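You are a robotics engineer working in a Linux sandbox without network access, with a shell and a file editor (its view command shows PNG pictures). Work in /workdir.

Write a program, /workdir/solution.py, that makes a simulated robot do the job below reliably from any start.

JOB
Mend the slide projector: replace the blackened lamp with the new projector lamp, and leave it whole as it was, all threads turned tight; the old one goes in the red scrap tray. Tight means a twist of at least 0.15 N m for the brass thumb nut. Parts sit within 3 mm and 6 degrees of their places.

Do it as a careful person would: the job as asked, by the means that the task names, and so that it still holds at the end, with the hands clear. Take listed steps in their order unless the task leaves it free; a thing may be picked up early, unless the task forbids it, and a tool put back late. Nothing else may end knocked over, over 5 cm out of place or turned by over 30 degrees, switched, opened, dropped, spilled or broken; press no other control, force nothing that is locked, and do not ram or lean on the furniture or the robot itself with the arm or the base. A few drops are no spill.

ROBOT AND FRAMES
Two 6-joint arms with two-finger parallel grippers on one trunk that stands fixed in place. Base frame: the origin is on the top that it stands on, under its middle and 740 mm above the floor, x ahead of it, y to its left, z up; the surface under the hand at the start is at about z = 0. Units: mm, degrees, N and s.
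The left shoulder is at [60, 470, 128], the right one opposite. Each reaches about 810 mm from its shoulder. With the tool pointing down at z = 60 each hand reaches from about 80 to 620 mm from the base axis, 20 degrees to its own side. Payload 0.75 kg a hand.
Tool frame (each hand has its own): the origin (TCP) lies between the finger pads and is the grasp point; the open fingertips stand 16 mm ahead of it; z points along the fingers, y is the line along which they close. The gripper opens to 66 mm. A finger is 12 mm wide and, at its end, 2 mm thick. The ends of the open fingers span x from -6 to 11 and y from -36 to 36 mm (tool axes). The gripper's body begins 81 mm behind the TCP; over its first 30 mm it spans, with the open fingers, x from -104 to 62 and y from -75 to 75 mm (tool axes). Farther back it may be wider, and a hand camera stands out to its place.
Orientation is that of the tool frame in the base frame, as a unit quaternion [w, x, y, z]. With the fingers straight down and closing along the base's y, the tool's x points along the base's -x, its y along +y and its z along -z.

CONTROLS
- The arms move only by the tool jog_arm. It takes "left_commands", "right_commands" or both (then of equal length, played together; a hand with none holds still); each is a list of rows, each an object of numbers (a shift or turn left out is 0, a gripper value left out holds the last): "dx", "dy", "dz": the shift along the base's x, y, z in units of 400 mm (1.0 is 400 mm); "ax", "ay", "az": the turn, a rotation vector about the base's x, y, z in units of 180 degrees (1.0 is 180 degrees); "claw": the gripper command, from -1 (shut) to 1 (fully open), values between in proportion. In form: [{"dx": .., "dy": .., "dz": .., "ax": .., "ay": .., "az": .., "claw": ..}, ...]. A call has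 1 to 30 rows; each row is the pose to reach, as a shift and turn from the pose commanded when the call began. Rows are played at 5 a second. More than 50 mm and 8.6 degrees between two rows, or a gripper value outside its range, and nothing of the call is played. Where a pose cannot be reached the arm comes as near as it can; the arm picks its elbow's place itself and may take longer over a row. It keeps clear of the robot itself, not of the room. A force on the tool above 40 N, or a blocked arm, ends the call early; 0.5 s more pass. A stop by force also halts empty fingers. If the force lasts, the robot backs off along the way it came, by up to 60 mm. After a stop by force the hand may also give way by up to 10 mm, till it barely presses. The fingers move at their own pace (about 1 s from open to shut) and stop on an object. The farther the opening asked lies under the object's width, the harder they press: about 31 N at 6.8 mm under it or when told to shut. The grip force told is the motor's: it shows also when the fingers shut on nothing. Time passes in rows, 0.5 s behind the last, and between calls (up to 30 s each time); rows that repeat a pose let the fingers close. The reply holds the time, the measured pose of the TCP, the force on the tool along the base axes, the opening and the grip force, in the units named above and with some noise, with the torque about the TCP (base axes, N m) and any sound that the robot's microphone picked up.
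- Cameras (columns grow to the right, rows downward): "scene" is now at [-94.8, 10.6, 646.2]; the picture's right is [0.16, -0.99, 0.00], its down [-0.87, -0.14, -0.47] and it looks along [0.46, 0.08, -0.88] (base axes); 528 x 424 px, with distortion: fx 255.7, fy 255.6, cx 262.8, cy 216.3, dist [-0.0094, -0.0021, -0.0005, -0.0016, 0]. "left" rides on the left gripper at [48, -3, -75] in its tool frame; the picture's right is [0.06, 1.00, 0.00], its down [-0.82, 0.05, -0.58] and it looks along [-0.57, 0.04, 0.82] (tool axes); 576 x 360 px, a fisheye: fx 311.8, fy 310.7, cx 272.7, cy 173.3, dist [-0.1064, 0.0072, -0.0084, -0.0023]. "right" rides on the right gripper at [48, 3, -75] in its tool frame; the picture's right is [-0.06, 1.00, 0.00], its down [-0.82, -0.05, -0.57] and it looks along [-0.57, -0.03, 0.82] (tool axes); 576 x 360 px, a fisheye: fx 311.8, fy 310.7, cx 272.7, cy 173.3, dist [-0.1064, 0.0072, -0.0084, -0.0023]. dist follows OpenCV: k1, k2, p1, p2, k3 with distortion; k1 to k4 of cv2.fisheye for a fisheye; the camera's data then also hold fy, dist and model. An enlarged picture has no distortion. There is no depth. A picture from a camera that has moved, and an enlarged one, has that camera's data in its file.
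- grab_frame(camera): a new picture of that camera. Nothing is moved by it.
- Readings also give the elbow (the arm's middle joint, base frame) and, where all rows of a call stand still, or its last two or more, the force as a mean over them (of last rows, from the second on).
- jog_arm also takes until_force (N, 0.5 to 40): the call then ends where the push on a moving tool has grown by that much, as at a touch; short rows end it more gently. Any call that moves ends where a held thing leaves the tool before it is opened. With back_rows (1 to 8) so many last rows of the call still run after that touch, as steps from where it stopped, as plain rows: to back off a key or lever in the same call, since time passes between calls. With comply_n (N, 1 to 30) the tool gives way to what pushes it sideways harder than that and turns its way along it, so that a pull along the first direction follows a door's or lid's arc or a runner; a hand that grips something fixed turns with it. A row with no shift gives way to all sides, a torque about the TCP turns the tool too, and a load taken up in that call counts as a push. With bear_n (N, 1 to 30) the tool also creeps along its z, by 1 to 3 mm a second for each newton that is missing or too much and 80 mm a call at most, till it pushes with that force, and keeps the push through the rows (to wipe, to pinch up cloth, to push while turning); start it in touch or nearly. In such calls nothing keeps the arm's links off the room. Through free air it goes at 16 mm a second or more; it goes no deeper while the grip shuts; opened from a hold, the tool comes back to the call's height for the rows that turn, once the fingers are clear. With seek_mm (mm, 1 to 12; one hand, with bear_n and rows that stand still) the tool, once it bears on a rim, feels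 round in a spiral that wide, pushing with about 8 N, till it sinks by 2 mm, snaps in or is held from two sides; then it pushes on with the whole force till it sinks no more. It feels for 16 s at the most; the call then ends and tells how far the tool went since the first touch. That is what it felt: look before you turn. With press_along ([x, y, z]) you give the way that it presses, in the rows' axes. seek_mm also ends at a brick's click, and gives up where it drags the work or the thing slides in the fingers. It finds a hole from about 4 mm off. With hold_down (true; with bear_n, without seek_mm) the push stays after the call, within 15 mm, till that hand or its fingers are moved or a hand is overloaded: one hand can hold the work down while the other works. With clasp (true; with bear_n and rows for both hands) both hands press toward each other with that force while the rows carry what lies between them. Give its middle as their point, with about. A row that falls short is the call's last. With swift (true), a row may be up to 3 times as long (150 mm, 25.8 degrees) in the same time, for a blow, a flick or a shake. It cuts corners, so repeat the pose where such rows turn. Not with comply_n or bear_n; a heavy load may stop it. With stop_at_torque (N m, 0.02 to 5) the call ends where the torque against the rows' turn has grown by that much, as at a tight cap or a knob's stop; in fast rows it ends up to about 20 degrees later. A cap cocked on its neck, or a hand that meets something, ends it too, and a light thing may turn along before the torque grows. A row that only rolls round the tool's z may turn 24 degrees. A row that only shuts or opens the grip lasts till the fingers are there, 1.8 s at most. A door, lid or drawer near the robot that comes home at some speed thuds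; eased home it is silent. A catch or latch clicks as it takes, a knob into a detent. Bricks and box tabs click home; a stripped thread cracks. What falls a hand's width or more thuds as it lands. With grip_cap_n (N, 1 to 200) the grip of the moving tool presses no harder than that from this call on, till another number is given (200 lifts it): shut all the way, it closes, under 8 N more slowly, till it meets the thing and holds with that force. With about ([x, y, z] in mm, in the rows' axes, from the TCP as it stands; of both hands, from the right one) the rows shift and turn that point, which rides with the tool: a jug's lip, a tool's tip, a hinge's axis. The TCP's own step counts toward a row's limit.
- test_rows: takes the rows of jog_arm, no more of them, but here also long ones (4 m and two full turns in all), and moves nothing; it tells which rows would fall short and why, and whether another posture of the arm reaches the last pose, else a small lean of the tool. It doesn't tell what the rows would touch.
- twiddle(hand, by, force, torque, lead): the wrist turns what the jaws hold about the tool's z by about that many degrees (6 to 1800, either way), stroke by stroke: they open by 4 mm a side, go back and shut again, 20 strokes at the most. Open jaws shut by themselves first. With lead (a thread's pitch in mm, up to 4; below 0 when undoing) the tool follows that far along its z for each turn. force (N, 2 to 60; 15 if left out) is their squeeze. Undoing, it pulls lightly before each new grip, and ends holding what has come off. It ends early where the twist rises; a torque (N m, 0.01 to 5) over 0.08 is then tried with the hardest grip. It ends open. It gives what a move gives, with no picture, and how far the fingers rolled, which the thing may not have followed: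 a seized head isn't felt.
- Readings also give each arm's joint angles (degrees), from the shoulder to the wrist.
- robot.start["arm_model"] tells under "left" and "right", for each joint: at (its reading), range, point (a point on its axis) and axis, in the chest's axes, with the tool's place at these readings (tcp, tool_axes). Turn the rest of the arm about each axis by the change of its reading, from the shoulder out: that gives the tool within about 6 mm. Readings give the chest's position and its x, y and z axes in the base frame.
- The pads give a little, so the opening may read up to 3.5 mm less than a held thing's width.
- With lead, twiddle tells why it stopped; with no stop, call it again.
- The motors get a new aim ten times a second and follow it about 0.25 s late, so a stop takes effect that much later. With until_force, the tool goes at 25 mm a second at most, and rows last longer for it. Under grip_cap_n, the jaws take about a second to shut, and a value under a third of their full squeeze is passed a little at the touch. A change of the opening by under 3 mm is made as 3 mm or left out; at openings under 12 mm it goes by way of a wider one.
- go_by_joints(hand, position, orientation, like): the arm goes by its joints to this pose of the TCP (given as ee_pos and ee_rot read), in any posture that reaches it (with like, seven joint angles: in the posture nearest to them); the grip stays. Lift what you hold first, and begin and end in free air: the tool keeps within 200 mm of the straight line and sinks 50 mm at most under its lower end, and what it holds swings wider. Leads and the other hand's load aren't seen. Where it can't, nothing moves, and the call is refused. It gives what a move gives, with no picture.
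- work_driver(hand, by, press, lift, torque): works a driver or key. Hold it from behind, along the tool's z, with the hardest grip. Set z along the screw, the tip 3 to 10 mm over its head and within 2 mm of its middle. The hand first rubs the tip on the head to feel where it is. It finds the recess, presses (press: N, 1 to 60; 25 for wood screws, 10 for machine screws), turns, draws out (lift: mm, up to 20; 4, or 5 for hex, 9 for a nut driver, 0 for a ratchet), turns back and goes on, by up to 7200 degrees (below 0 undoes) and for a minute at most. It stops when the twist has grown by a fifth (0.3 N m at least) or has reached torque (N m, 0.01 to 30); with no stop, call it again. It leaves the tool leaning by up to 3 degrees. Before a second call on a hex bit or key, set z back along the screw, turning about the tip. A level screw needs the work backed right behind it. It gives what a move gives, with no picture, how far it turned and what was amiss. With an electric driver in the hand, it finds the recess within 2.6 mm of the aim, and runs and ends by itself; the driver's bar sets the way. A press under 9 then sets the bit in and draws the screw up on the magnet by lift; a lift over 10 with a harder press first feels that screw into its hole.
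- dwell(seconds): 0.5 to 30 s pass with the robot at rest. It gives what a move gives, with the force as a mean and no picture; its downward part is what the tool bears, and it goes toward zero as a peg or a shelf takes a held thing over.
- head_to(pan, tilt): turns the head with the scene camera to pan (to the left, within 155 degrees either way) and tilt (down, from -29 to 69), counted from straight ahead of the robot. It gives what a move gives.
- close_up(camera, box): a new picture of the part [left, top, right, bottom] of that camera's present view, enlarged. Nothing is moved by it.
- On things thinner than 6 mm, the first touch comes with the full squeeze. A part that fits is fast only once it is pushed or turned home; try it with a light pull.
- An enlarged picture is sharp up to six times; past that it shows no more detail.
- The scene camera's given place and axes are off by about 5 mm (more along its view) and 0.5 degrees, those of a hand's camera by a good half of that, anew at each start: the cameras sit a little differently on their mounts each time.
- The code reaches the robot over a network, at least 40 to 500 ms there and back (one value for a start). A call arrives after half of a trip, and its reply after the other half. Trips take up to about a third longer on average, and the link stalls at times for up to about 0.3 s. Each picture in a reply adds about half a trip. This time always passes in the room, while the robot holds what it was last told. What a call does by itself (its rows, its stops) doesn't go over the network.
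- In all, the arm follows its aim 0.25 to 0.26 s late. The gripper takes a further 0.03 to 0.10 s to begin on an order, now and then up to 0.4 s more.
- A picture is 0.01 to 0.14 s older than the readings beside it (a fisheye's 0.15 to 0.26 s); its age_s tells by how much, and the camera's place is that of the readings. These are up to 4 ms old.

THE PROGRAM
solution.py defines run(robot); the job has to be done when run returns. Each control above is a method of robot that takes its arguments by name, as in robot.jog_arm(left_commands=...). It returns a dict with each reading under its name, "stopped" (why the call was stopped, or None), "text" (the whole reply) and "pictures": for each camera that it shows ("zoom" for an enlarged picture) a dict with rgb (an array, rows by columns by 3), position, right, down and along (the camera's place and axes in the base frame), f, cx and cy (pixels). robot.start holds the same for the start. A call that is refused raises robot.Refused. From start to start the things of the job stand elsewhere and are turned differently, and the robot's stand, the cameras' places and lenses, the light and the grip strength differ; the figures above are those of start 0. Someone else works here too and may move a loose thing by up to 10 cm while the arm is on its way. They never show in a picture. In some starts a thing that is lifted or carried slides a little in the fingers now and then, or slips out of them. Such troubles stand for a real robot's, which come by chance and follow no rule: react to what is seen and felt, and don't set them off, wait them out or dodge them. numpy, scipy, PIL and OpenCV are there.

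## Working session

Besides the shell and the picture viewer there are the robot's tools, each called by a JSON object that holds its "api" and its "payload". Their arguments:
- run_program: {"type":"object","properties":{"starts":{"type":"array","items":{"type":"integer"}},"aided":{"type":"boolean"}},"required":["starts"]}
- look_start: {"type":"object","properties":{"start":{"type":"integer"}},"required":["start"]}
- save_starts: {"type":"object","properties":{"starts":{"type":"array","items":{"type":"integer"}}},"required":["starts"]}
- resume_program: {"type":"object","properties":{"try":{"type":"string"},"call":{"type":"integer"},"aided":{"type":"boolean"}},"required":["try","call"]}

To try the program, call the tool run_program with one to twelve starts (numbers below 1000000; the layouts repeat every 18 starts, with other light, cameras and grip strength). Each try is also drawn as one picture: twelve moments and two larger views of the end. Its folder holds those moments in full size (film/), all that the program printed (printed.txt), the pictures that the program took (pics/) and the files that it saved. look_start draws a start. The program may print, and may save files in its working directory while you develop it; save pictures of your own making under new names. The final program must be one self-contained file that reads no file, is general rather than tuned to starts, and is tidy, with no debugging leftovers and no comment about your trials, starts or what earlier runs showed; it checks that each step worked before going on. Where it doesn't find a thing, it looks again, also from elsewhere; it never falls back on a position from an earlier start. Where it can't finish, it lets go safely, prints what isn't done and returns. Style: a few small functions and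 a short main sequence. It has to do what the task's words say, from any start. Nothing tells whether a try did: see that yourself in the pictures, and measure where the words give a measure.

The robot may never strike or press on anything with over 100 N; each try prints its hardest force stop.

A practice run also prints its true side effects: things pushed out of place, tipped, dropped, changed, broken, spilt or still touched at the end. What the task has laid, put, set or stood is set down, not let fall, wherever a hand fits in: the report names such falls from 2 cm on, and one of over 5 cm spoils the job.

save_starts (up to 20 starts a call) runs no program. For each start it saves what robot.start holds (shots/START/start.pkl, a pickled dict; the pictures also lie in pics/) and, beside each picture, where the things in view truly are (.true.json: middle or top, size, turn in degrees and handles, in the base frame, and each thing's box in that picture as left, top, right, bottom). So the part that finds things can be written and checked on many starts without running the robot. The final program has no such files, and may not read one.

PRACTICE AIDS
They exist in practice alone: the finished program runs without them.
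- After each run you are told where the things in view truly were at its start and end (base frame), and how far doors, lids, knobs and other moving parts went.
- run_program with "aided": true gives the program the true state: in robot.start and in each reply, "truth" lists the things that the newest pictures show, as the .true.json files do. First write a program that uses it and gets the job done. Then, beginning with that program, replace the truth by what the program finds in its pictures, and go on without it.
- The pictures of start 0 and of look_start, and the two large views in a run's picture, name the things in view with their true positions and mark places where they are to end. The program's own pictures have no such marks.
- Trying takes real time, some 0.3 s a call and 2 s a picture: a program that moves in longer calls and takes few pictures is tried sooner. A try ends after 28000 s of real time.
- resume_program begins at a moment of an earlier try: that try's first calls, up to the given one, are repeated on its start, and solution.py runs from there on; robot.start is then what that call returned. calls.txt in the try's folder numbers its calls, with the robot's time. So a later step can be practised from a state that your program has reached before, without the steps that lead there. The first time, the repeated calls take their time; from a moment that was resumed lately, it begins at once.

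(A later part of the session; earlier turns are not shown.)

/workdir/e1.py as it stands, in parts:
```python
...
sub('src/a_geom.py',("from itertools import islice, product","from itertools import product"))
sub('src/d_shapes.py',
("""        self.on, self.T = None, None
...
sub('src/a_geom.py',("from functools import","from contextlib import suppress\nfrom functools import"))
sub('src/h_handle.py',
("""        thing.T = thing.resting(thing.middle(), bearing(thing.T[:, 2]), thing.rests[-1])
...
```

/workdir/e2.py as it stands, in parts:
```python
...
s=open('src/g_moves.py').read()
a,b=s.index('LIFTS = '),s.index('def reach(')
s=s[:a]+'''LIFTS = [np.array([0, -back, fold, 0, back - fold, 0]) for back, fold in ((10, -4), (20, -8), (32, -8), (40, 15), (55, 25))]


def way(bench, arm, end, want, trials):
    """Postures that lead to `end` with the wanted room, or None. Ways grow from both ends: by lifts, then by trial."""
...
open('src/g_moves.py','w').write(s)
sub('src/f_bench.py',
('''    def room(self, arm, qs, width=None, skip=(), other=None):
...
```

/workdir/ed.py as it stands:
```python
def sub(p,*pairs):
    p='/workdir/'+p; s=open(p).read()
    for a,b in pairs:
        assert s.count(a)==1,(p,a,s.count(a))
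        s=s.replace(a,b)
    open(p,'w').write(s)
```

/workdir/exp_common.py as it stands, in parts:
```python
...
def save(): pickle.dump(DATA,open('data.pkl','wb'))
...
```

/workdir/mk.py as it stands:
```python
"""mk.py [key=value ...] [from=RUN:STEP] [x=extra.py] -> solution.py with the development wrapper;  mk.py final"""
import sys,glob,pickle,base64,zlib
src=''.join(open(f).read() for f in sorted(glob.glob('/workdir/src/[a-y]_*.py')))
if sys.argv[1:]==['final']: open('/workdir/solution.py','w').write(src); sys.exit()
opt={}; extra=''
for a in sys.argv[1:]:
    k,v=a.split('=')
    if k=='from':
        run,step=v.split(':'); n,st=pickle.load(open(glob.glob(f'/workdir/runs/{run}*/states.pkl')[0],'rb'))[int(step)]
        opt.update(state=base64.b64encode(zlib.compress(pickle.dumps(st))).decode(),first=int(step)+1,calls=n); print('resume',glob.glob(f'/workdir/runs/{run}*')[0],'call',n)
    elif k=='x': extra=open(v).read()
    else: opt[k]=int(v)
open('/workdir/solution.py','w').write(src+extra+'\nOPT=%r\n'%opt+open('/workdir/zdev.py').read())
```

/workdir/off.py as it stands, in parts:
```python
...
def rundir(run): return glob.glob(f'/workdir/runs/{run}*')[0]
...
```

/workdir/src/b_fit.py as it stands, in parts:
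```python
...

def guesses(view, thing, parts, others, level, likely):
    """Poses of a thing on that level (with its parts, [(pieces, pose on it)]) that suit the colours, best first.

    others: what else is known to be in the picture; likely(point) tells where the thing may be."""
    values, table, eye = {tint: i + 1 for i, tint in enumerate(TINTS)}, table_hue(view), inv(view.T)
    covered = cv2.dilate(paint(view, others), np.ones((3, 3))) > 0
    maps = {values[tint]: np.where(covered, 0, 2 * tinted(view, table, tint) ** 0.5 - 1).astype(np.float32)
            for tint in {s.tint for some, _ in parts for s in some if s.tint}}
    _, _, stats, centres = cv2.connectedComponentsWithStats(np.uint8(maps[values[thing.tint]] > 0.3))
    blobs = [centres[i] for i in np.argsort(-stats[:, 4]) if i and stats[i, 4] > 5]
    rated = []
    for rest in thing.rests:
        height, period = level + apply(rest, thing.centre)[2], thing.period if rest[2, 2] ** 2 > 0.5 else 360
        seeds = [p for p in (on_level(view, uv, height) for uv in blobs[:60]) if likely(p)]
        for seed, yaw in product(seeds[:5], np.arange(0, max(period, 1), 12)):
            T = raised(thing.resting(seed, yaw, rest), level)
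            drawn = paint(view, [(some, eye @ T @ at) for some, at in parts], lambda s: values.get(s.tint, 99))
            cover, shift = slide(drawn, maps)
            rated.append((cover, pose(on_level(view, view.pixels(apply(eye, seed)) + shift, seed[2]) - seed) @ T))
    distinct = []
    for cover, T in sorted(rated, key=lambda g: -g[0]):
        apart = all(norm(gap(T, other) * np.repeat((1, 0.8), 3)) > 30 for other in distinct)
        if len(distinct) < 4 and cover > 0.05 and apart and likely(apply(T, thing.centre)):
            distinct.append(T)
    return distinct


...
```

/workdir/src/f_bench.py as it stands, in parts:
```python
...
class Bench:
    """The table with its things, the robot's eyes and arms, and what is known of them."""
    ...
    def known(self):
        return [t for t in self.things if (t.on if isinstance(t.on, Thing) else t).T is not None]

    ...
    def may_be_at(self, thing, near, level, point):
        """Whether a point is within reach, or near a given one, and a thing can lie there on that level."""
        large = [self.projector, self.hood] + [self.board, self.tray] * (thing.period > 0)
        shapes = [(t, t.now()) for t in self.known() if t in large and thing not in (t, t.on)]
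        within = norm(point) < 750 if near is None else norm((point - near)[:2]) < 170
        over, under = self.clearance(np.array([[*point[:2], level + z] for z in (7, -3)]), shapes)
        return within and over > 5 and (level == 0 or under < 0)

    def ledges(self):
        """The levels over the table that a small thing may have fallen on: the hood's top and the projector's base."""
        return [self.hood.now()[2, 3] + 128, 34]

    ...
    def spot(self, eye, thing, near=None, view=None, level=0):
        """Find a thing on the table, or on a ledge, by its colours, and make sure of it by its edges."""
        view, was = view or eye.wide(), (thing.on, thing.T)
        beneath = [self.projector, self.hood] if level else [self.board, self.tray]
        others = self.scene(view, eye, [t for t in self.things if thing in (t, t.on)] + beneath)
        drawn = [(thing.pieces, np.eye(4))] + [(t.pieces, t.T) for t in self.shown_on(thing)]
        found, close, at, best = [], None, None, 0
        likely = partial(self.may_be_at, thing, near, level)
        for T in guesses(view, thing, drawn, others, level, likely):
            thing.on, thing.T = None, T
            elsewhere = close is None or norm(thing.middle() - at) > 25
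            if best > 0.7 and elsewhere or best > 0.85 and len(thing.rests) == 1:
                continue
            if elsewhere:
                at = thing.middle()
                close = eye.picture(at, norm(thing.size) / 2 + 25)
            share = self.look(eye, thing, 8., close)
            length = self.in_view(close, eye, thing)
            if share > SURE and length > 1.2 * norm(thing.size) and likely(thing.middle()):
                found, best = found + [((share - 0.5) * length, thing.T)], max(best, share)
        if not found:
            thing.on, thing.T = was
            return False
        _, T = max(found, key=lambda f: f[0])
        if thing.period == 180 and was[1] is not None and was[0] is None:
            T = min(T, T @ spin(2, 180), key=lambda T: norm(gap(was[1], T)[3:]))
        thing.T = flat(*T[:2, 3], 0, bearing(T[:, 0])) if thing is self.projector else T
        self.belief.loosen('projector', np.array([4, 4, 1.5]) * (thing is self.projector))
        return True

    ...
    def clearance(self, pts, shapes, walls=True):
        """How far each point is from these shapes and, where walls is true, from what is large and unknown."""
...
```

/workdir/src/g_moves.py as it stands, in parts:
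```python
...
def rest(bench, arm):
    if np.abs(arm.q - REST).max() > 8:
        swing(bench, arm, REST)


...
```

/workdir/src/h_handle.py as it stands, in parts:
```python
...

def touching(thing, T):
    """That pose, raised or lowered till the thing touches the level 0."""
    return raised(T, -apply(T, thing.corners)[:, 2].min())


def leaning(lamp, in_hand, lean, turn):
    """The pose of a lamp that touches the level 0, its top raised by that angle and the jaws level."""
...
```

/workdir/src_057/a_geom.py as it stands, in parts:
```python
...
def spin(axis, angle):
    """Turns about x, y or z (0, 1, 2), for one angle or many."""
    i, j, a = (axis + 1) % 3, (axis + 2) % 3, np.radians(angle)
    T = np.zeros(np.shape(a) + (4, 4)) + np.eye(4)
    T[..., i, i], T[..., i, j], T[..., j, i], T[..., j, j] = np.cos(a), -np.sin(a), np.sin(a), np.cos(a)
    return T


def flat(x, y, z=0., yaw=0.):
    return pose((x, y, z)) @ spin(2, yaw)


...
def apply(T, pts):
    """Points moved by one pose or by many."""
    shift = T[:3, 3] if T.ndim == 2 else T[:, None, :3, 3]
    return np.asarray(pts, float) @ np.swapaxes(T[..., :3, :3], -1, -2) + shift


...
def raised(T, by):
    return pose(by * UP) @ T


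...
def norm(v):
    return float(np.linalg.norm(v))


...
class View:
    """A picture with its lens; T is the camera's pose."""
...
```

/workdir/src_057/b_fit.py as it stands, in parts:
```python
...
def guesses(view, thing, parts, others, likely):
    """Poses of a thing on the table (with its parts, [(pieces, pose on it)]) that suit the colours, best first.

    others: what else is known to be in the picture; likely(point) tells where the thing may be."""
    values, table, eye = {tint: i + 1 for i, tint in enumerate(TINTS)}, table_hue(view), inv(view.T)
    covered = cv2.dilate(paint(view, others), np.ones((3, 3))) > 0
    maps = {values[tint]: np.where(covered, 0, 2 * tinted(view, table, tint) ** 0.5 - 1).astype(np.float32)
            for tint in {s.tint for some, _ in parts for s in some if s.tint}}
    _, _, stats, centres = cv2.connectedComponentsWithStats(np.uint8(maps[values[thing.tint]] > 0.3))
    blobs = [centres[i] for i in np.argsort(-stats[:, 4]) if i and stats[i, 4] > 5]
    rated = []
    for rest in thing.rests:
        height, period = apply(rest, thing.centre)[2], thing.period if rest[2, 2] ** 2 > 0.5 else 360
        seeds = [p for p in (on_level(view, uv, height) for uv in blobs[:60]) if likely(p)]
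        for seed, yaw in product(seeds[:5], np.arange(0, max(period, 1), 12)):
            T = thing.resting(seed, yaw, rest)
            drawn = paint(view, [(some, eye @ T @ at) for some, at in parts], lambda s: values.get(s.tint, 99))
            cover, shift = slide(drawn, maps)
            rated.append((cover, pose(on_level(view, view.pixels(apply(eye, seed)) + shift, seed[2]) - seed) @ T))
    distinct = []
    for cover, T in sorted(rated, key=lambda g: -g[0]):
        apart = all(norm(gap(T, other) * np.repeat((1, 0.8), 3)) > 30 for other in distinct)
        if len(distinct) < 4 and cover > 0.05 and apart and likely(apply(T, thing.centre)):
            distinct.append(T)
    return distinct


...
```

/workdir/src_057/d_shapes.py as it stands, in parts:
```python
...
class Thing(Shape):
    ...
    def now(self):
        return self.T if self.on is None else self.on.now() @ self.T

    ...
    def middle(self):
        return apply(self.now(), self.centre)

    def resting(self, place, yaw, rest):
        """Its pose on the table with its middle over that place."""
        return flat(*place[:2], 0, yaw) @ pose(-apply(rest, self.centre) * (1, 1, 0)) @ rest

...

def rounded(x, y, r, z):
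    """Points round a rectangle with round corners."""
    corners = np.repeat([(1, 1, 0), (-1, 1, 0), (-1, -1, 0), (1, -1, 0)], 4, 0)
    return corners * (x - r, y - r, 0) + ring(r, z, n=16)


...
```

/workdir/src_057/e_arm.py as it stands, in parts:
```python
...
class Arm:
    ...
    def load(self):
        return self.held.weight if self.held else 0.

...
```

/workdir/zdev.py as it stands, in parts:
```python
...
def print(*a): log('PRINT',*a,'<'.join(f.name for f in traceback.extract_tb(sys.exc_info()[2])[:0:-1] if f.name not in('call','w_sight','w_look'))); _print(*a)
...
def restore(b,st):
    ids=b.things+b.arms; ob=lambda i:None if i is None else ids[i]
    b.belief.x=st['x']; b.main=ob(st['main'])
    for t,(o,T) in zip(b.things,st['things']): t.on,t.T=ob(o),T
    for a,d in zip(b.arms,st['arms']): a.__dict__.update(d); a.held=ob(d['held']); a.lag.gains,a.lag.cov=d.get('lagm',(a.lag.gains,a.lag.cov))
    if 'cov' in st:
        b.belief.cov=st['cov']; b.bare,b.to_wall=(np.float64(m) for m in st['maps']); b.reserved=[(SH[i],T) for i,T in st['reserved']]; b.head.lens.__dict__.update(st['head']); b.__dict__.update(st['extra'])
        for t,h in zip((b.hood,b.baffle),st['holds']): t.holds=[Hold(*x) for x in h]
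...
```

```bash
cd /workdir && cat zdev.py | head -120; cat t3.py; cat runs/061_start500021/pics/614_scene.json | head -c 900; echo; sed -n 1,120p src/e_arm.py
```

```text
# ================= development wrapper (not part of the final program)
import pickle, builtins, base64, zlib, sys, time, traceback, os
np.set_printoptions(precision=2,suppress=True,linewidth=250)
LOG=open('log.txt','w'); D=dict(t=0,b=None,n=0,truth=None,fits=[],cpu=0)
_print=builtins.print
def log(*a): _print(*a,file=LOG,flush=True)
def print(*a): log('PRINT',*a,'<'.join(f.name for f in traceback.extract_tb(sys.exc_info()[2])[:0:-1] if f.name not in('call','w_sight','w_look'))); _print(*a)
def who(k=2):
    f=sys._getframe(k); n=[]
    while f and len(n)<3:
        c=f.f_code.co_name
        if c not in('note_call','by_joints','<lambda>','<listcomp>','<genexpr>','rows','call','attempt','run','w_fit','w_sight','w_look'): n.append(c)
        f=f.f_back
    return '<'.join(n)
class Proxy:
    def __init__(s,r,start): s.r=r; s.start=start; s.Refused=r.Refused
    def __getattr__(s,name):
        def f(**kw):
            try: r=getattr(s.r,name)(**kw)
            except s.Refused as e: log('REFUSED',name,e,who()); raise
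            D['t']=r.get('time_s',D['t']); D['r']=r; D['n']+=1
            if r.get('truth'): D['truth']=r['truth']
            return r
        return f
_call=Arm.call
def call(a,name,aim,**kw):
    q0=a.q; n=D['n']
    try: return _call(a,name,aim,**kw)
    finally:
        if D['n']>n: note_call(a,name,q0)
        else: log('   from',q0.round(0),'to',np.round(kw.get('like',0)))
def note_call(a,name,q0):
    out=D['r']['stopped']; D.setdefault('q',[]).append((a.side,who(),q0,a.q,a.aimed(),a.lag(a.q,a.load(),a.slid),a.slid,a.load())); r=D['r']; h=a.side; b=D['b']; T=a.now()
    if b.projector.T is not None and norm((T[:3,3]-b.projector.T[:3,3])[:2])<75: T=inv(b.projector.T)@T; tag='P'
    else: tag='B'
    extra=[l for l in r['text'].split('\n') if l and not l.startswith(('left_','right_','chest','head','time_s','left joints','right joints','truth'))]
    log(f"{r['time_s']:.1f} {h[0]} {who()} {tag}{T[:3,3].round(1)} ln{np.degrees(T[:2,2]).round(1)} j6 {a.q[5]:.0f} lag{gap(a.read,a.aim)[[0,1,2,5]].round(1) if name=='jog_arm' else ''} F{r[h+'_force']} Mz{r[h+'_ft_torque'][2]} w{a.width}/{r[h+'_finger_force']}",out or '',extra or '')
Arm.call=call
def overlay(view,things,used):
    im=view.rgb.copy(); rows=outline(view,things,used,6)
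    if len(rows):
        cols=[(255,0,255),(255,255,0),(0,255,255),(255,60,60),(80,255,80),(255,255,255)]
        for r,p in zip(rows,view.pixels(placed(rows,[T for _,T in things]))): cv2.circle(im,(int(p[0]*16),int(p[1]*16)),12,cols[int(r[0])%6],-1,cv2.LINE_AA,4)
    return im
def keep(view,things,used,text):
    k=len(D['fits']); D['fits'].append(0)
    if OPT.get('pics',1):
        im=overlay(view,things,used); cv2.putText(im,f'{k} '+text,(4,16),0,.55,(255,255,0),2); D.setdefault('ims',[]).append(cv2.imencode('.jpg',im[...,::-1],[1,85])[1].tobytes())
    return k
def tr(t):
    key={'projector':'slide','hood':'hood','heat baffle':'baffle','chimney':'chimney','new lamp':'new','old lamp':'blackened','scrap tray':'tray','lamp board':'board','thumb nut':'nut'}.get(t.name,'zzz')
    c=[np.array(x['centre'])-t.middle() for x in D['truth'] or [] if key in x['name'] and 'centre' in x]
    return ('err',min(c,key=norm).round(1),'tilt',[x.get('tilt') for x in D['truth'] if key in x['name']]) if c else ''
_fit=Bench.fit
def w_fit(b,view,eye,loose,*a,**k):
    t0=time.process_time(); out=_fit(b,view,eye,loose,*a,**k); fit,share,poses=out; names=[t.name for t in loose]
    n=keep(view,fit.scene(fit.x),range(len(loose)),f'{names[0]} {share:.2f}')
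    if OPT.get('raw'): D.setdefault('raw',{})[n]=dict(view={k:v for k,v in view.__dict__.items() if k not in('tones','hues','pose')},eye=eye.side,state=state(b,False))
    x=fit.x.reshape(-1,6)
    log(f"  FIT{n} {eye.side[0]} {who()} {share:.2f} n{len(fit.off)} {time.process_time()-t0:.1f}s",'cam '+str(x[0].round(1)) if norm(x[0])>.02 else '',*[f"| {t.name} {fit.share(i,2):.2f} {x[i+1].round(1)}" for i,t in enumerate(loose) if norm(x[i+1])>.02])
    return out
Bench.fit=w_fit
_look=Bench.look
def w_look(b,eye,t,*a,**k):
    s=_look(b,eye,t,*a,**k); log('   ->',t.name,t.middle().round(1),'axis',t.now()[:3,2].round(2),'yaw',round(bearing(t.now()[:,0])),*(('inhand',apply(inv(t.T),TIPS).round(1),inv(t.T)[:3,2].round(3)) if isinstance(t.on,Arm) else ()),*tr(t)); return s
Bench.look=w_look
_sf=Bench.sight_fingers
def w_sf(b,arm):
    F=[]; oi=Fit.__init__
    def init(f,*a,**k): oi(f,*a,**k); F.append(f)
    Fit.__init__=init
    try: _sf(b,arm)
    finally: Fit.__init__=oi
    f=max(F,key=lambda f:f.share(px=2)); n=''; log(f'  FIT{n} fingers',[round(g.share(px=2),2) for g in F],f.x,np.sqrt(np.diag(f.cov)))
Bench.sight_fingers=w_sf
_cal=calibrate
def calibrate(b,arm): _cal(b,arm); x=b.belief[arm.side]; log('CAL',arm.side,x[:6],x[24:30],x[30:],b.projector.T[:2,3],bearing(b.projector.T[:,0]),*tr(b.hood))
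_mis=misfit
def misfit(b,arm,p): r=_mis(b,arm,p); log('MISFIT',p.name,np.round(r,1),gap(p.seat,p.T),*tr(p)); return r
_tg=tighten
def tighten(*a): r=_tg(*a); log('TIGHTEN',round(r,3)); return r
SH=[FINGERS[-1],FINGERS[1],HAND,FOREARM,UPPER_ARM]
def bare(v): return {k:(x if k!='rgb' else None) for k,x in v.__dict__.items() if k not in('tones','hues','pose')}
def state(b,full=True):
    ids=b.things+b.arms; ix=lambda o:None if o is None else ids.index(o)
    st=dict(x=b.belief.x.copy(),things=[(ix(t.on),t.T) for t in b.things],main=ix(getattr(b,'main',None)),
      arms=[dict({n:getattr(a,n) for n in('mount','aim','span','q','read','width')},held=ix(a.held),lagm=(a.lag.gains.copy(),a.lag.cov.copy())) for a in b.arms])
    if full:
        s=b.robot.start; start={k:v for k,v in s.items() if k not in('pictures','truth')}; start['pictures']={k:dict(p,rgb=np.zeros(p['rgb'].shape[:2]+(0,),np.uint8)) for k,p in s['pictures'].items()}
        st.update(start=start,cov=b.belief.cov.copy(),holds=[[tuple(h) for h in t.holds] for t in (b.hood,b.baffle)],maps=(None if b.bare is None else np.float16(b.bare),None if b.bare is None else np.float16(b.to_wall)),reserved=[(SH.index(s),T) for s,T in b.reserved],head=bare(b.head.lens),
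          extra={k:v for k,v in b.__dict__.items() if isinstance(v,(int,float,bool))})
    return st
def restore(b,st):
    ids=b.things+b.arms; ob=lambda i:None if i is None else ids[i]
    b.belief.x=st['x']; b.main=ob(st['main'])
    for t,(o,T) in zip(b.things,st['things']): t.on,t.T=ob(o),T
    for a,d in zip(b.arms,st['arms']): a.__dict__.update(d); a.held=ob(d['held']); a.lag.gains,a.lag.cov=d.get('lagm',(a.lag.gains,a.lag.cov))
    if 'cov' in st:
        b.belief.cov=st['cov']; b.bare,b.to_wall=(np.float64(m) for m in st['maps']); b.reserved=[(SH[i],T) for i,T in st['reserved']]; b.head.lens.__dict__.update(st['head']); b.__dict__.update(st['extra'])
        for t,h in zip((b.hood,b.baffle),st['holds']): t.holds=[Hold(*x) for x in h]
def flush():
    pickle.dump(D.get('ims',[]),open('ims.pkl','wb'))
    pickle.dump(D.get('q',[]),open('q.pkl','wb'))
    if 'raw' in D: pickle.dump(D['raw'],open('raw.pkl','wb'))
_steps=steps_of; _Bench=Bench; _attempt=attempt; _run=run
def attempt(b,step,things,*a):
    i=D['i']=D['i']+1; log(f'===== STEP {i}',step.__name__,[getattr(t,'name','') for t in things],'t',D['t'],'cpu',round(time.process_time()))
    try: ok=_attempt(b,step,things,*a,**({'tries':OPT['tries']} if 'tries' in OPT and not a else {}))
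    except BaseException: log(traceback.format_exc()); raise
    finally: flush()
    b.robot.dwell(seconds=.5) if OPT.get('mark',0) else None
    D.setdefault('states',{})[i]=(D['n'],state(b)); pickle.dump(D['states'],open('states.pkl','wb')); log('CHECKPOINT',i,'calls',D['n'],ok); return ok
def run(robot):
    global Bench,steps_of
    st=pickle.loads(zlib.decompress(base64.b64decode(OPT['state']))) if 'state' in OPT else None
    if not st: pickle.dump({k:v for k,v in robot.start.items() if k!='truth'},open('start.pkl','wb'))
    first=OPT.get('first',0); D['i']=first-1; D['n']=OPT.get('calls',0)
    def make(r):
from dev import *
class Fake:
    class Refused(Exception): pass
    def __init__(s,i): s.start=pickle.load(open(f'shots/{i}/start.pkl','rb'))
def truebench(i):
    r=Fake(i); b=Bench(r); t=truth(i)
    b.projector.T=flat(*t['hood']['centre'][:2],0,t['hood']['yaw'])
    tr=t.get('tray',t.get('scrap')); b.tray.T=flat(*tr.get('centre',tr.get('top'))[:2],0,tr['yaw'])
    bd=t['board']; b.board.T=flat(*bd.get('centre',bd.get('top'))[:2],0,bd['yaw'])
    l=t['lamp']; b.new.T=flat(*l['centre'],l['yaw']-90)@spin(1,90)@pose(-43.7*UP)
    return b
if __name__=='__main__':
  ims=[]
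  pass
{"position": [-105.1, 15.8, 638.9], "right": [0.2763, -0.9611, 0.0], "down": [-0.8957, -0.2576, -0.3624], "along": [0.3482, 0.1001, -0.932], "f": 281.8, "cx": 262.8, "cy": 216.3, "fy": 281.7, "dist": [-0.0094, -0.0021, -0.0005, -0.0016, 0], "model": "radial", "age_s": 0.034}


# ---------------------------------------------------------------- what is believed, the head and the arms

class Trouble(Exception):
    """A step did not work."""


def lose(thing):
    """Give the step up; the thing is to be searched for before the next try."""
    thing.lost = True
    raise Trouble('the %s is not where it should be' % thing.name)


class Belief:
    """A Gaussian over named groups of numbers, improved by measurements."""

    def __init__(self, **spreads):
        ends = np.cumsum([len(s) for s in spreads.values()])
        self.part = {k: np.arange(e - len(s), e) for (k, s), e in zip(spreads.items(), ends)}
        self.x, self.cov = np.zeros(ends[-1]), np.diag(np.concatenate(list(spreads.values())) ** 2.)

    def __getitem__(self, name):
        return self.x[self.part[name]]

    def slopes(self, names, f, x):
        at = lambda y: f(*[y[self.part[n]] for n in names])
        value = at(x)
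        J = np.zeros((len(value), len(x)))
        for i in np.concatenate([self.part[n] for n in names]):
            J[:, i] = (at(x + 0.01 * (np.arange(len(x)) == i)) - value) / 0.01
        return value, J

    def learn(self, names, f, noise):
        """Take in that f(the named groups) is zero, but for a noise of that covariance."""
        x = self.x
        for _ in range(3):
            miss, J = self.slopes(names, f, x)
            gain = np.linalg.solve(J @ self.cov @ J.T + noise, J @ self.cov).T
            x = self.x - gain @ (miss + J @ (self.x - x))
        self.x, self.cov = x, self.cov - gain @ J @ self.cov
        self.cov = (self.cov + self.cov.T) / 2

    def loosen(self, name, spread):
        self.cov[self.part[name], self.part[name]] += np.asarray(spread, float) ** 2


def enlarged(robot, camera, lens, T, point, radius):
    """A close picture of a ball round the point, from a camera at T."""
    q = apply(inv(T), point)
    uv = np.clip(lens.pixels(q), 30, (lens.w - 30, lens.h - 30))
    half = max(np.arctan2(radius, norm(q)) * lens.f[0], 30)
    frame = np.clip(np.r_[uv - half, uv + half], 0, (lens.w, lens.h) * 2)
    return View(robot.close_up(camera=camera, box=frame.tolist())['pictures']['zoom'])


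class Head:
    """The scene camera. A view's pose(x) is the camera's true pose if its group of the belief is x."""
    side, held, spread = 'head', None, np.array([4, 4, 6, 0.4, 0.4, 0.4])

    def __init__(self, robot, belief):
        self.robot, self.belief, self.lens = robot, belief, View(robot.start['pictures']['scene'])

    def turn(self, pan, tilt):
        self.robot.head_to(pan=float(pan), tilt=float(tilt))
        self.lens = View(self.robot.grab_frame(camera='scene')['pictures']['scene'])

    def placed(self, view):
        within = inv(self.lens.T) @ view.T
        view.pose = lambda x: self.lens.T @ nudge(x) @ within
        view.T = view.pose(self.belief['head'])
        return view

    def wide(self):
        return self.placed(View(self.robot.grab_frame(camera='scene')['pictures']['scene']))

    def picture(self, point, radius):
        T = self.lens.T @ nudge(self.belief['head'])
        return self.placed(enlarged(self.robot, 'scene', self.lens, T, point, radius))


class Lag:
    """How far each joint comes to rest behind its aim, learned as the arm moves.

    It sums a constant, the sag under the arm's weight and under a load, and a friction that grows with the weight."""

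    def __init__(self, chain):
        self.chain = chain
        self.gains = np.array([[0, 0, 0, 0.3, 0]] + [[0, 0.6, 0.3, 0.35, 0.15]] * 2 + [[0, 0.6, 0.6, 0.1, 0]] * 3)
        self.cov = np.array([np.diag([0.2, 0.4, 0.2, 0.15, 0.1]) ** 2] * 6)

    def terms(self, q, load, sign):
        lever, sign = self.chain.rises(q) / np.radians(300), np.broadcast_to(sign, 6)
        return np.column_stack([np.ones(6), lever, lever * load, sign, sign * np.abs(lever)])

    def __call__(self, q, load, sign):
        return (self.terms(q, load, sign) * self.gains).sum(1)

    def learn(self, q, load, sign, lag):
        terms, miss = self.terms(q, load, sign), np.clip(lag - self(q, load, sign), -1, 1)
        for j in np.nonzero(sign)[0]:
            self.cov[j] += np.diag([0.06, 0, 0, 0.02, 0]) ** 2
            pull = self.cov[j] @ terms[j]
            gain = pull / (terms[j] @ pull + 0.13 ** 2)
            self.gains[j] += gain * miss[j]
            self.cov[j] -= np.outer(gain, pull)


class Arm:
    """One arm. Poses given to it and told by it are true ones: readings corrected by the belief."""
    # Joint zeros, joint scales, sag, sag under a load, the arm's foot, the camera's mount.
    spread = np.r_[1.5, 1.5, 1.5, 3, 3, 3, [0.4] * 6, [0.5] * 6, [0.3] * 6, [2] * 3, [0.3] * 3, [3] * 3, [0.25] * 3]

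    def __init__(self, robot, side, belief):
        self.robot, self.side, self.belief = robot, side, belief
        self.chain = Chain(robot.start, side)
        self.lag, self.slid = Lag(self.chain), np.zeros(6)
        self.held, self.span, self.snapped, self.barred = None, 0., False, []
        self.take_in(robot.start)
        self.lens = View(robot.start['pictures'][side])
```

```bash
cd /workdir && python3 - <<'E'
from ed import sub
sub('src/f_bench.py',
("""        beneath = [self.projector, self.hood] if level else [self.board, self.tray]
""","""        beneath = [t for t in self.things if t not in self.nuts] if level else [self.board, self.tray]
"""),
("""        within = norm(point) < 750 if near is None else norm((point - near)[:2]) < 170
        over, under = self.clearance(np.array([[*point[:2], level + z] for z in (7, -3)]), shapes)
        return within and over > 5 and (level == 0 or under < 0)
""","""        within = norm(point) < 750 if near is None else norm((point - near)[:2]) < 170
        twins = [t for t in self.known() if t.name == thing.name and t is not thing and not t.lost]
        over, under = self.clearance(np.array([[*point[:2], level + z] for z in (7, -3)]), shapes)
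        return within and over > 5 and (level == 0 or under < 0) and all(norm(t.middle() - point) > 20 for t in twins)
"""))
E
cat > t20.py <<'E'
from off import *
run='061'; d=rundir(run)
raw=pickle.load(open(d+'/raw.pkl','rb'))
st=pickle.load(open(rundir('052_start500021')+'/states.pkl','rb'))[10][1]
start=pickle.load(open(rundir('052_start500021')+'/start.pkl','rb'))
def pic(n,kind):
    p=f'{d}/pics/{n}_{kind}'; x=json.load(open(p+'.json')); x['rgb']=np.array(Image.open(p+'.png').convert('RGB')); return x
class R(Dummy):
    def close_up(s,camera,box): return {'pictures':{'zoom':pic(s.zoom,'zoom')}}
    def grab_frame(s,camera): return {'pictures':{'scene':pic(s.wide,'scene')}}
def bench(n,wide,zoom):
    r=R(start); b=Bench(r); restore(b,st); restore(b,raw[n]['state']); r.wide,r.zoom=wide,zoom
    return b
if __name__=='__main__':
    print([(k,v['eye']) for k,v in raw.items() if v['eye']=='head'])
    b=bench(3,614,610); nut=b.nuts[0]
    print([(t.name,t.middle().round()) for t in b.nuts])
    nut.on,nut.T=None,flat(123,192)
    ol=Bench.look
    def look(b,e,t,*a,**k): s=ol(b,e,t,*a,**k); print('  look',round(s,2),t.middle().round(),t.now()[:3,2].round(2)); return s
    Bench.look=look
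    print(b.spot(b.head,nut,level=b.ledges()[0]),nut.middle(),nut.now()[:3,2])
E
python3 t20.py; grep -n "LAID\|TRUTH\|TESTOK\|PRINT\| h " runs/061_start500021/log.txt | cut -c1-220
```

```text
[(3, 'head'), (4, 'head'), (31, 'head'), (32, 'head'), (33, 'head'), (34, 'head'), (35, 'head'), (36, 'head'), (37, 'head'), (38, 'head'), (39, 'head'), (40, 'head'), (41, 'head'), (42, 'head'), (49, 'head'), (63, 'head'), (64, 'head'), (65, 'head'), (66, 'head'), (80, 'head'), (81, 'head'), (82, 'head'), (83, 'head')]
[('thumb nut', array([118., 169., 178.])), ('thumb nut', array([340., 140.,  16.]))]
  look 0.89 [120. 193. 176.] [-0.98 -0.17  0.01]
  look 0.51 [113. 191. 177.] [0. 0. 1.]
  look 0.51 [118. 195. 177.] [ 0.  0. -1.]
  look 0.47 [117. 196. 172.] [ 0.78 -0.57  0.26]
True [119.59 192.72 175.59] [-0.98 -0.17  0.01]
32:LAID [123. 192. 182.] [([115.0, 194.0, 174.0], 100.0, 90), ([336.0, 142.0, 16.0], 9.0, 0)]
33:PRINT Trouble: the thumb nut is not where it should be lose<lay
43:  FIT3 h sight<find_again<recover 0.72 n726 0.1s cam [-1.4 -0.1  1.6  0.   0.1 -0.1] | thumb nut 0.41 [ 0.2  1.1 -0.   4.2 -0.8  0. ] | hood 0.88 [-0.5  0.2  0.2 -0.1 -0.  -0.3]
44:  FIT4 h sight<find_again<recover 0.75 n693 0.1s cam [-1.9 -0.1  1.4  0.   0.2 -0.1] | thumb nut 0.50 [ 1.4 -0.1  0.7 -0.2  2.8 -0.1] | hood 0.90 [-0.6  0.2  0.2 -0.1 -0.  -0.3]
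64:TRUTH [([-58.0, 165.0, 16.0], 110.0, 180), ([336.0, 142.0, 16.0], 9.0, 0)] [-42. 161.  17.] [ 0.   -0.01 -1.  ]
83:PRINT Trouble: there is no room to take the thumb nut choose<best_hold<approach<grip<pick<pick_up<fetch<lay
92:TRUTH [([-58.0, 165.0, 16.0], 110.0, 180), ([336.0, 142.0, 16.0], 9.0, 0)] [-53. 166.  21.] [ 0.01  0.01 -1.  ]
241:TESTOK
276:LAID [180. 203. 180.] [([-5.0, 182.0, 16.0], 6.0, 0), ([175.0, 205.0, 179.0], 105.0, 41)]
277:PRINT Trouble: the thumb nut is not where it should be lose<lay
287:  FIT31 h sight<find_again<recover 0.63 n464 0.1s cam [-2.1  0.1  1.7  0.1  0.2 -0.2] | thumb nut 0.19 [ 2.9  0.1  1.9 -1.   1.7  0.1] | hood 0.85 [-0.5  0.   0.1 -0.1 -0.  -0.1]
288:  FIT32 h sight<sight<find_again 0.79 n452 0.5s cam [-5.4  1.9  1.9  0.2  0.6 -0.1] | thumb nut 0.32 [-3.   5.9  0.2 -2.  -1.1  0. ] | hood 0.95 [-0.4 -0.1 -0.  -0.  -0.1 -0.2]
289:  FIT33 h sight<find_again<recover 0.62 n437 0.1s cam [-1.9  0.   1.5  0.1  0.2 -0.2] | thumb nut 0.20 [-2.9  3.5 -0.7  1.4 -0.9 -0. ] | hood 0.83 [-0.5  0.   0.1 -0.1 -0.  -0. ]
290:  FIT34 h sight<sight<find_again 0.78 n432 0.5s cam [-6.6  0.4  1.1  0.1  0.7 -0.2] | thumb nut 0.16 [-0.8 -0.  -0.5 -0.1 -0.7 -0. ] | hood 0.94 [-0.5 -0.1 -0.   0.  -0.1 -0.2]
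291:  FIT35 h look<spot<find 0.43 n110 0.8s  | thumb nut 0.58 [ 9.  -7.9  1.4 -2.2 -1.4  5.7]
293:  FIT36 h look<spot<find 0.46 n110 1.1s  | thumb nut 0.55 [ 21.9 -16.3   2.2   1.7   4.3   6.2]
295:  FIT37 h look<spot<find 0.57 n95 1.0s  | thumb nut 0.75 [ 12.1 -10.8   0.8  -0.8   0.6   0.3]
297:  FIT38 h look<spot<find 0.50 n86 1.3s  | thumb nut 0.59 [ 9.7 -7.1  0.4 -0.7  1.3 -0.5]
299:  FIT39 h look<spot<look_round 0.59 n70 1.0s  | thumb nut 0.74 [ 0.9  0.   0.4 -2.   0.4  0.8]
301:  FIT40 h look<spot<look_round 0.89 n72 0.0s  | thumb nut 0.93 [-1.4 -0.4  0.4 -0.5  0.2 -0.7]
303:  FIT41 h look<spot<look_round 0.32 n60 1.1s  | thumb nut 0.42 [4.7 0.2 0.3 0.  0.4 0.3]
305:  FIT42 h look<spot<look_round 0.35 n63 1.1s  | thumb nut 0.38 [ 0.9  1.9  0.8 -0.8  1.8  0.5]
307:TRUTH [([-5.0, 182.0, 16.0], 6.0, 0), ([175.0, 205.0, 179.0], 105.0, 41)] [ -6. 183.  16.] [0.   0.01 1.  ]
352:TESTOK
363:  FIT49 h look<spot<find 0.43 n109 0.8s  | thumb nut 0.59 [10.9 -7.8  2.   0.7  1.4  1.6]
410:PRINT Trouble: the thumb nut is not to be found find<approach<grip<pick<pick_up<fetch<lay
419:TRUTH [([336.0, 141.0, 16.0], 58.0, 0), ([175.0, 205.0, 179.0], 105.0, 41)] [  0. 181.  18.] [-0.    0.02  1.  ]
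427:  FIT63 h look<spot<find 0.44 n110 0.9s  | thumb nut 0.62 [ 9.2 -6.2  1.4 -2.1 -1.   6.3]
429:  FIT64 h look<spot<find 0.44 n108 1.0s  | thumb nut 0.57 [ 14.4 -11.    1.4  -0.6  -1.4   4.9]
431:  FIT65 h look<spot<find 0.48 n106 1.7s  | thumb nut 0.60 [17.3  0.4  1.8 -0.7  1.  -0.3]
433:  FIT66 h look<spot<find 0.35 n108 1.2s  | thumb nut 0.52 [ 18.6 -21.    0.4   3.    4.4   5.6]
480:PRINT Trouble: the thumb nut is not to be found find<approach<grip<pick<pick_up<fetch<lay
489:TRUTH [([336.0, 141.0, 16.0], 58.0, 0), ([175.0, 205.0, 179.0], 105.0, 41)] [  0. 181.  18.] [-0.    0.02  1.  ]
497:  FIT80 h look<spot<find 0.45 n111 0.8s  | thumb nut 0.53 [ 9.8 -6.1  1.2 -0.8 -0.5  2.2]
499:  FIT81 h look<spot<find 0.41 n109 1.2s  | thumb nut 0.56 [ 21.4 -16.6   2.5   0.6   1.8   4.5]
501:  FIT82 h look<spot<find 0.51 n95 1.4s  | thumb nut 0.71 [  9.2 -11.8  -0.3   0.8  -0.1  -2.7]
503:  FIT83 h look<spot<find 0.44 n98 1.5s  | thumb nut 0.54 [11.3 -8.   0.8 -0.8  4.3  0.2]
546:PRINT Trouble: the thumb nut is not to be found find<approach<grip<pick<pick_up<fetch<lay
551:PRINT Not done: t 
```

```bash
cd /workdir && python3 - <<'E'
from t20 import *
print(sorted(os.listdir(d+'/pics'),key=lambda f:int(f.split('_')[0]))[2*52:2*80:2])
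ims=[]
for n in (31,35):
    b,v,e=None,None,None
    r=raw[n]; v=View.__new__(View); v.__dict__=dict(r['view']); ims.append(v.rgb)
Image.fromarray(np.hstack(ims)).save('pics/a.png')
E
```

```text
['825_zoom.png', '838_scene.json', '848_zoom.png', '849_zoom.json', '850_zoom.json', '851_zoom.png', '852_scene.png', '853_scene.json', '854_scene.png', '855_zoom.png', '856_scene.json', '858_scene.json', '859_scene.json', '861_scene.json', '862_scene.png', '863_zoom.png', '865_scene.json', '866_scene.json', '870_zoom.png', '874_zoom.png', '885_zoom.png', '892_zoom.png', '905_zoom.json', '910_zoom.json', '911_left.json', '915_scene.png', '916_scene.png', '917_scene.json']
```

View /workdir/pics/a.png

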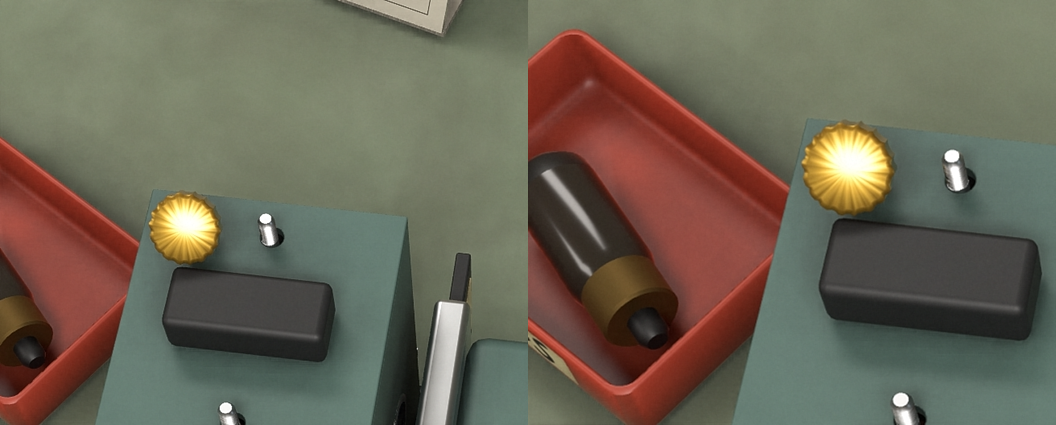

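```bash
cd /workdir && python3 - <<'E'
from ed import sub
sub('src/b_fit.py',
('''def guesses(view, thing, parts, others, level, likely):
    """Poses of a thing on that level (with its parts, [(pieces, pose on it)]) that suit the colours, best first.

    others: what else is known to be in the picture; likely(point) tells where the thing may be."""''',
'''def guesses(view, thing, parts, others, rests, likely):
    """Poses of a thing (with its parts, [(pieces, pose on it)]) that suit the colours, best first.

    others: what else is known to be in the picture; rests: how it may lie; likely(point) tells where it may be."""'''),
('''    for rest in thing.rests:
        height, period = level + apply(rest, thing.centre)[2], thing.period if rest[2, 2] ** 2 > 0.5 else 360''',
'''    for rest in rests:
        height, period = apply(rest, thing.centre)[2], thing.period if rest[2, 2] ** 2 > 0.8 else 360'''),
("T = raised(thing.resting(seed, yaw, rest), level)","T = thing.resting(seed, yaw, rest)"))
sub('src/f_bench.py',
("""        for T in guesses(view, thing, drawn, others, level, likely):
""","""        rests = [*thing.rests, *[touching(thing, spin(1, lean)) for lean in (45, 125) if level]]
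        for T in guesses(view, thing, drawn, others, [raised(rest, level) for rest in rests], likely):
"""))
sub('src/h_handle.py',('''def touching(thing, T):
    """That pose, raised or lowered till the thing touches the level 0."""
    return raised(T, -apply(T, thing.corners)[:, 2].min())


''',''))
sub('src/d_shapes.py',('''def rounded(x, y, r, z):''','''def touching(thing, T):
    """That pose, raised or lowered till the thing touches the level 0."""
    return raised(T, -apply(T, thing.corners)[:, 2].min())


def rounded(x, y, r, z):'''))
E
cat > t21.py <<'E'
from t20 import *
ol=Bench.look
def look(b,e,t,*a,**k): s=ol(b,e,t,*a,**k); print('  look',round(s,2),t.middle().round(),t.now()[:3,2].round(2)); return s
Bench.look=look
for n,w,z,i in ((3,614,610,0),(35,854,855,1)):
    b=bench(n,w,z); nut=b.nuts[i]; nut.on,nut.T=None,flat(123,192)
    print(b.spot(b.head,nut,level=b.ledges()[0]),nut.middle(),nut.now()[:3,2])
E
python3 t21.py
```

```text
  look 0.54 [120. 191. 180.] [-0.82  0.   -0.57]
  look 0.55 [116. 194. 177.] [-0.57 -0.42  0.71]
  look 0.89 [120. 193. 176.] [-0.98 -0.17  0.01]
  look 0.53 [111. 190. 180.] [ 0.66  0.48 -0.57]
True [119.59 192.72 175.59] [-0.98 -0.17  0.01]
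  look 0.87 [180. 206. 176.] [-0.51 -0.36  0.78]
  look 0.52 [176. 202. 180.] [ 0.55  0.61 -0.57]
  look 0.6 [182. 203. 177.] [-0.71  0.    0.71]
  look 0.57 [178. 210. 177.] [-0.22 -0.67  0.71]
True [180.44 206.41 175.7 ] [-0.51 -0.36  0.78]
```

```bash
cd /workdir && (echo; echo "OPT_SEED=1"; cat xledge.py) > /tmp/xd.py && python3 mk.py raw=1 tries=3 from=052_start500021:10 x=/tmp/xd.py
```

```text
resume /workdir/runs/052_start500021 call 519
```

{"api": "resume_program", "payload": {"try": "052_start500021", "call": 519, "aided": true}}

```text
start 500021: the program ran to its end; ended at 1120 s after 266 calls; force stops 0; side effects: none; picture: runs/062_start500021/film.png
truly, at the start (base frame, mm): slide projector middle [160.0, 110.0, 87.0], turned -81.0 degrees; lamp hood middle [150.0, 176.0, 107.0], turned -81.0 degrees; new projector lamp middle [177.0, -152.0, 16.0], turned -74.0 degrees; brass thumb nut middle [112.0, 170.0, 178.0], turned -81.0 degrees; brass thumb nut middle [187.0, 181.0, 178.0], turned -81.0 degrees; scrap top [226.0, 348.0, 4.0], turned -114.0 degrees; red scrap tray middle [226.0, 348.0, 15.0], turned -114.0 degrees; spare lamp parts board middle [233.0, -308.0, 11.0], turned -79.0 degrees; projector leaflet middle [550.0, 386.0, 133.0], turned -98.0 degrees
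truly, at the end (base frame, mm): slide projector middle [160.0, 110.0, 87.0], turned -81.0 degrees; lamp hood middle [151.0, 175.0, 107.0], turned -82.0 degrees; brass thumb nut middle [-5.0, 180.0, 16.0], turned 120.0 degrees; brass thumb nut middle [176.0, 200.0, 178.0], turned 101.0 degrees; blackened lamp middle [212.0, 344.0, 20.0], turned 141.0 degrees; scrap top [226.0, 348.0, 4.0], turned -114.0 degrees; red scrap tray middle [226.0, 348.0, 15.0], turned -114.0 degrees; spare lamp parts board middle [233.0, -308.0, 11.0], turned -79.0 degrees; projector leaflet middle [550.0, 386.0, 133.0], turned -98.0 degrees
truly, parts that move: toaster browning dial turns from 0 (shut) to 250 (open) degrees: 100 at the start, 100 to 100 on the way, 100 at the end
Trouble: the thumb nut is not where it should be
Trouble: the thumb nut is not where it should be
Trouble: the thumb nut is not where it should be
Trouble: the thumb nut is not to be found
Not done: t, t
```

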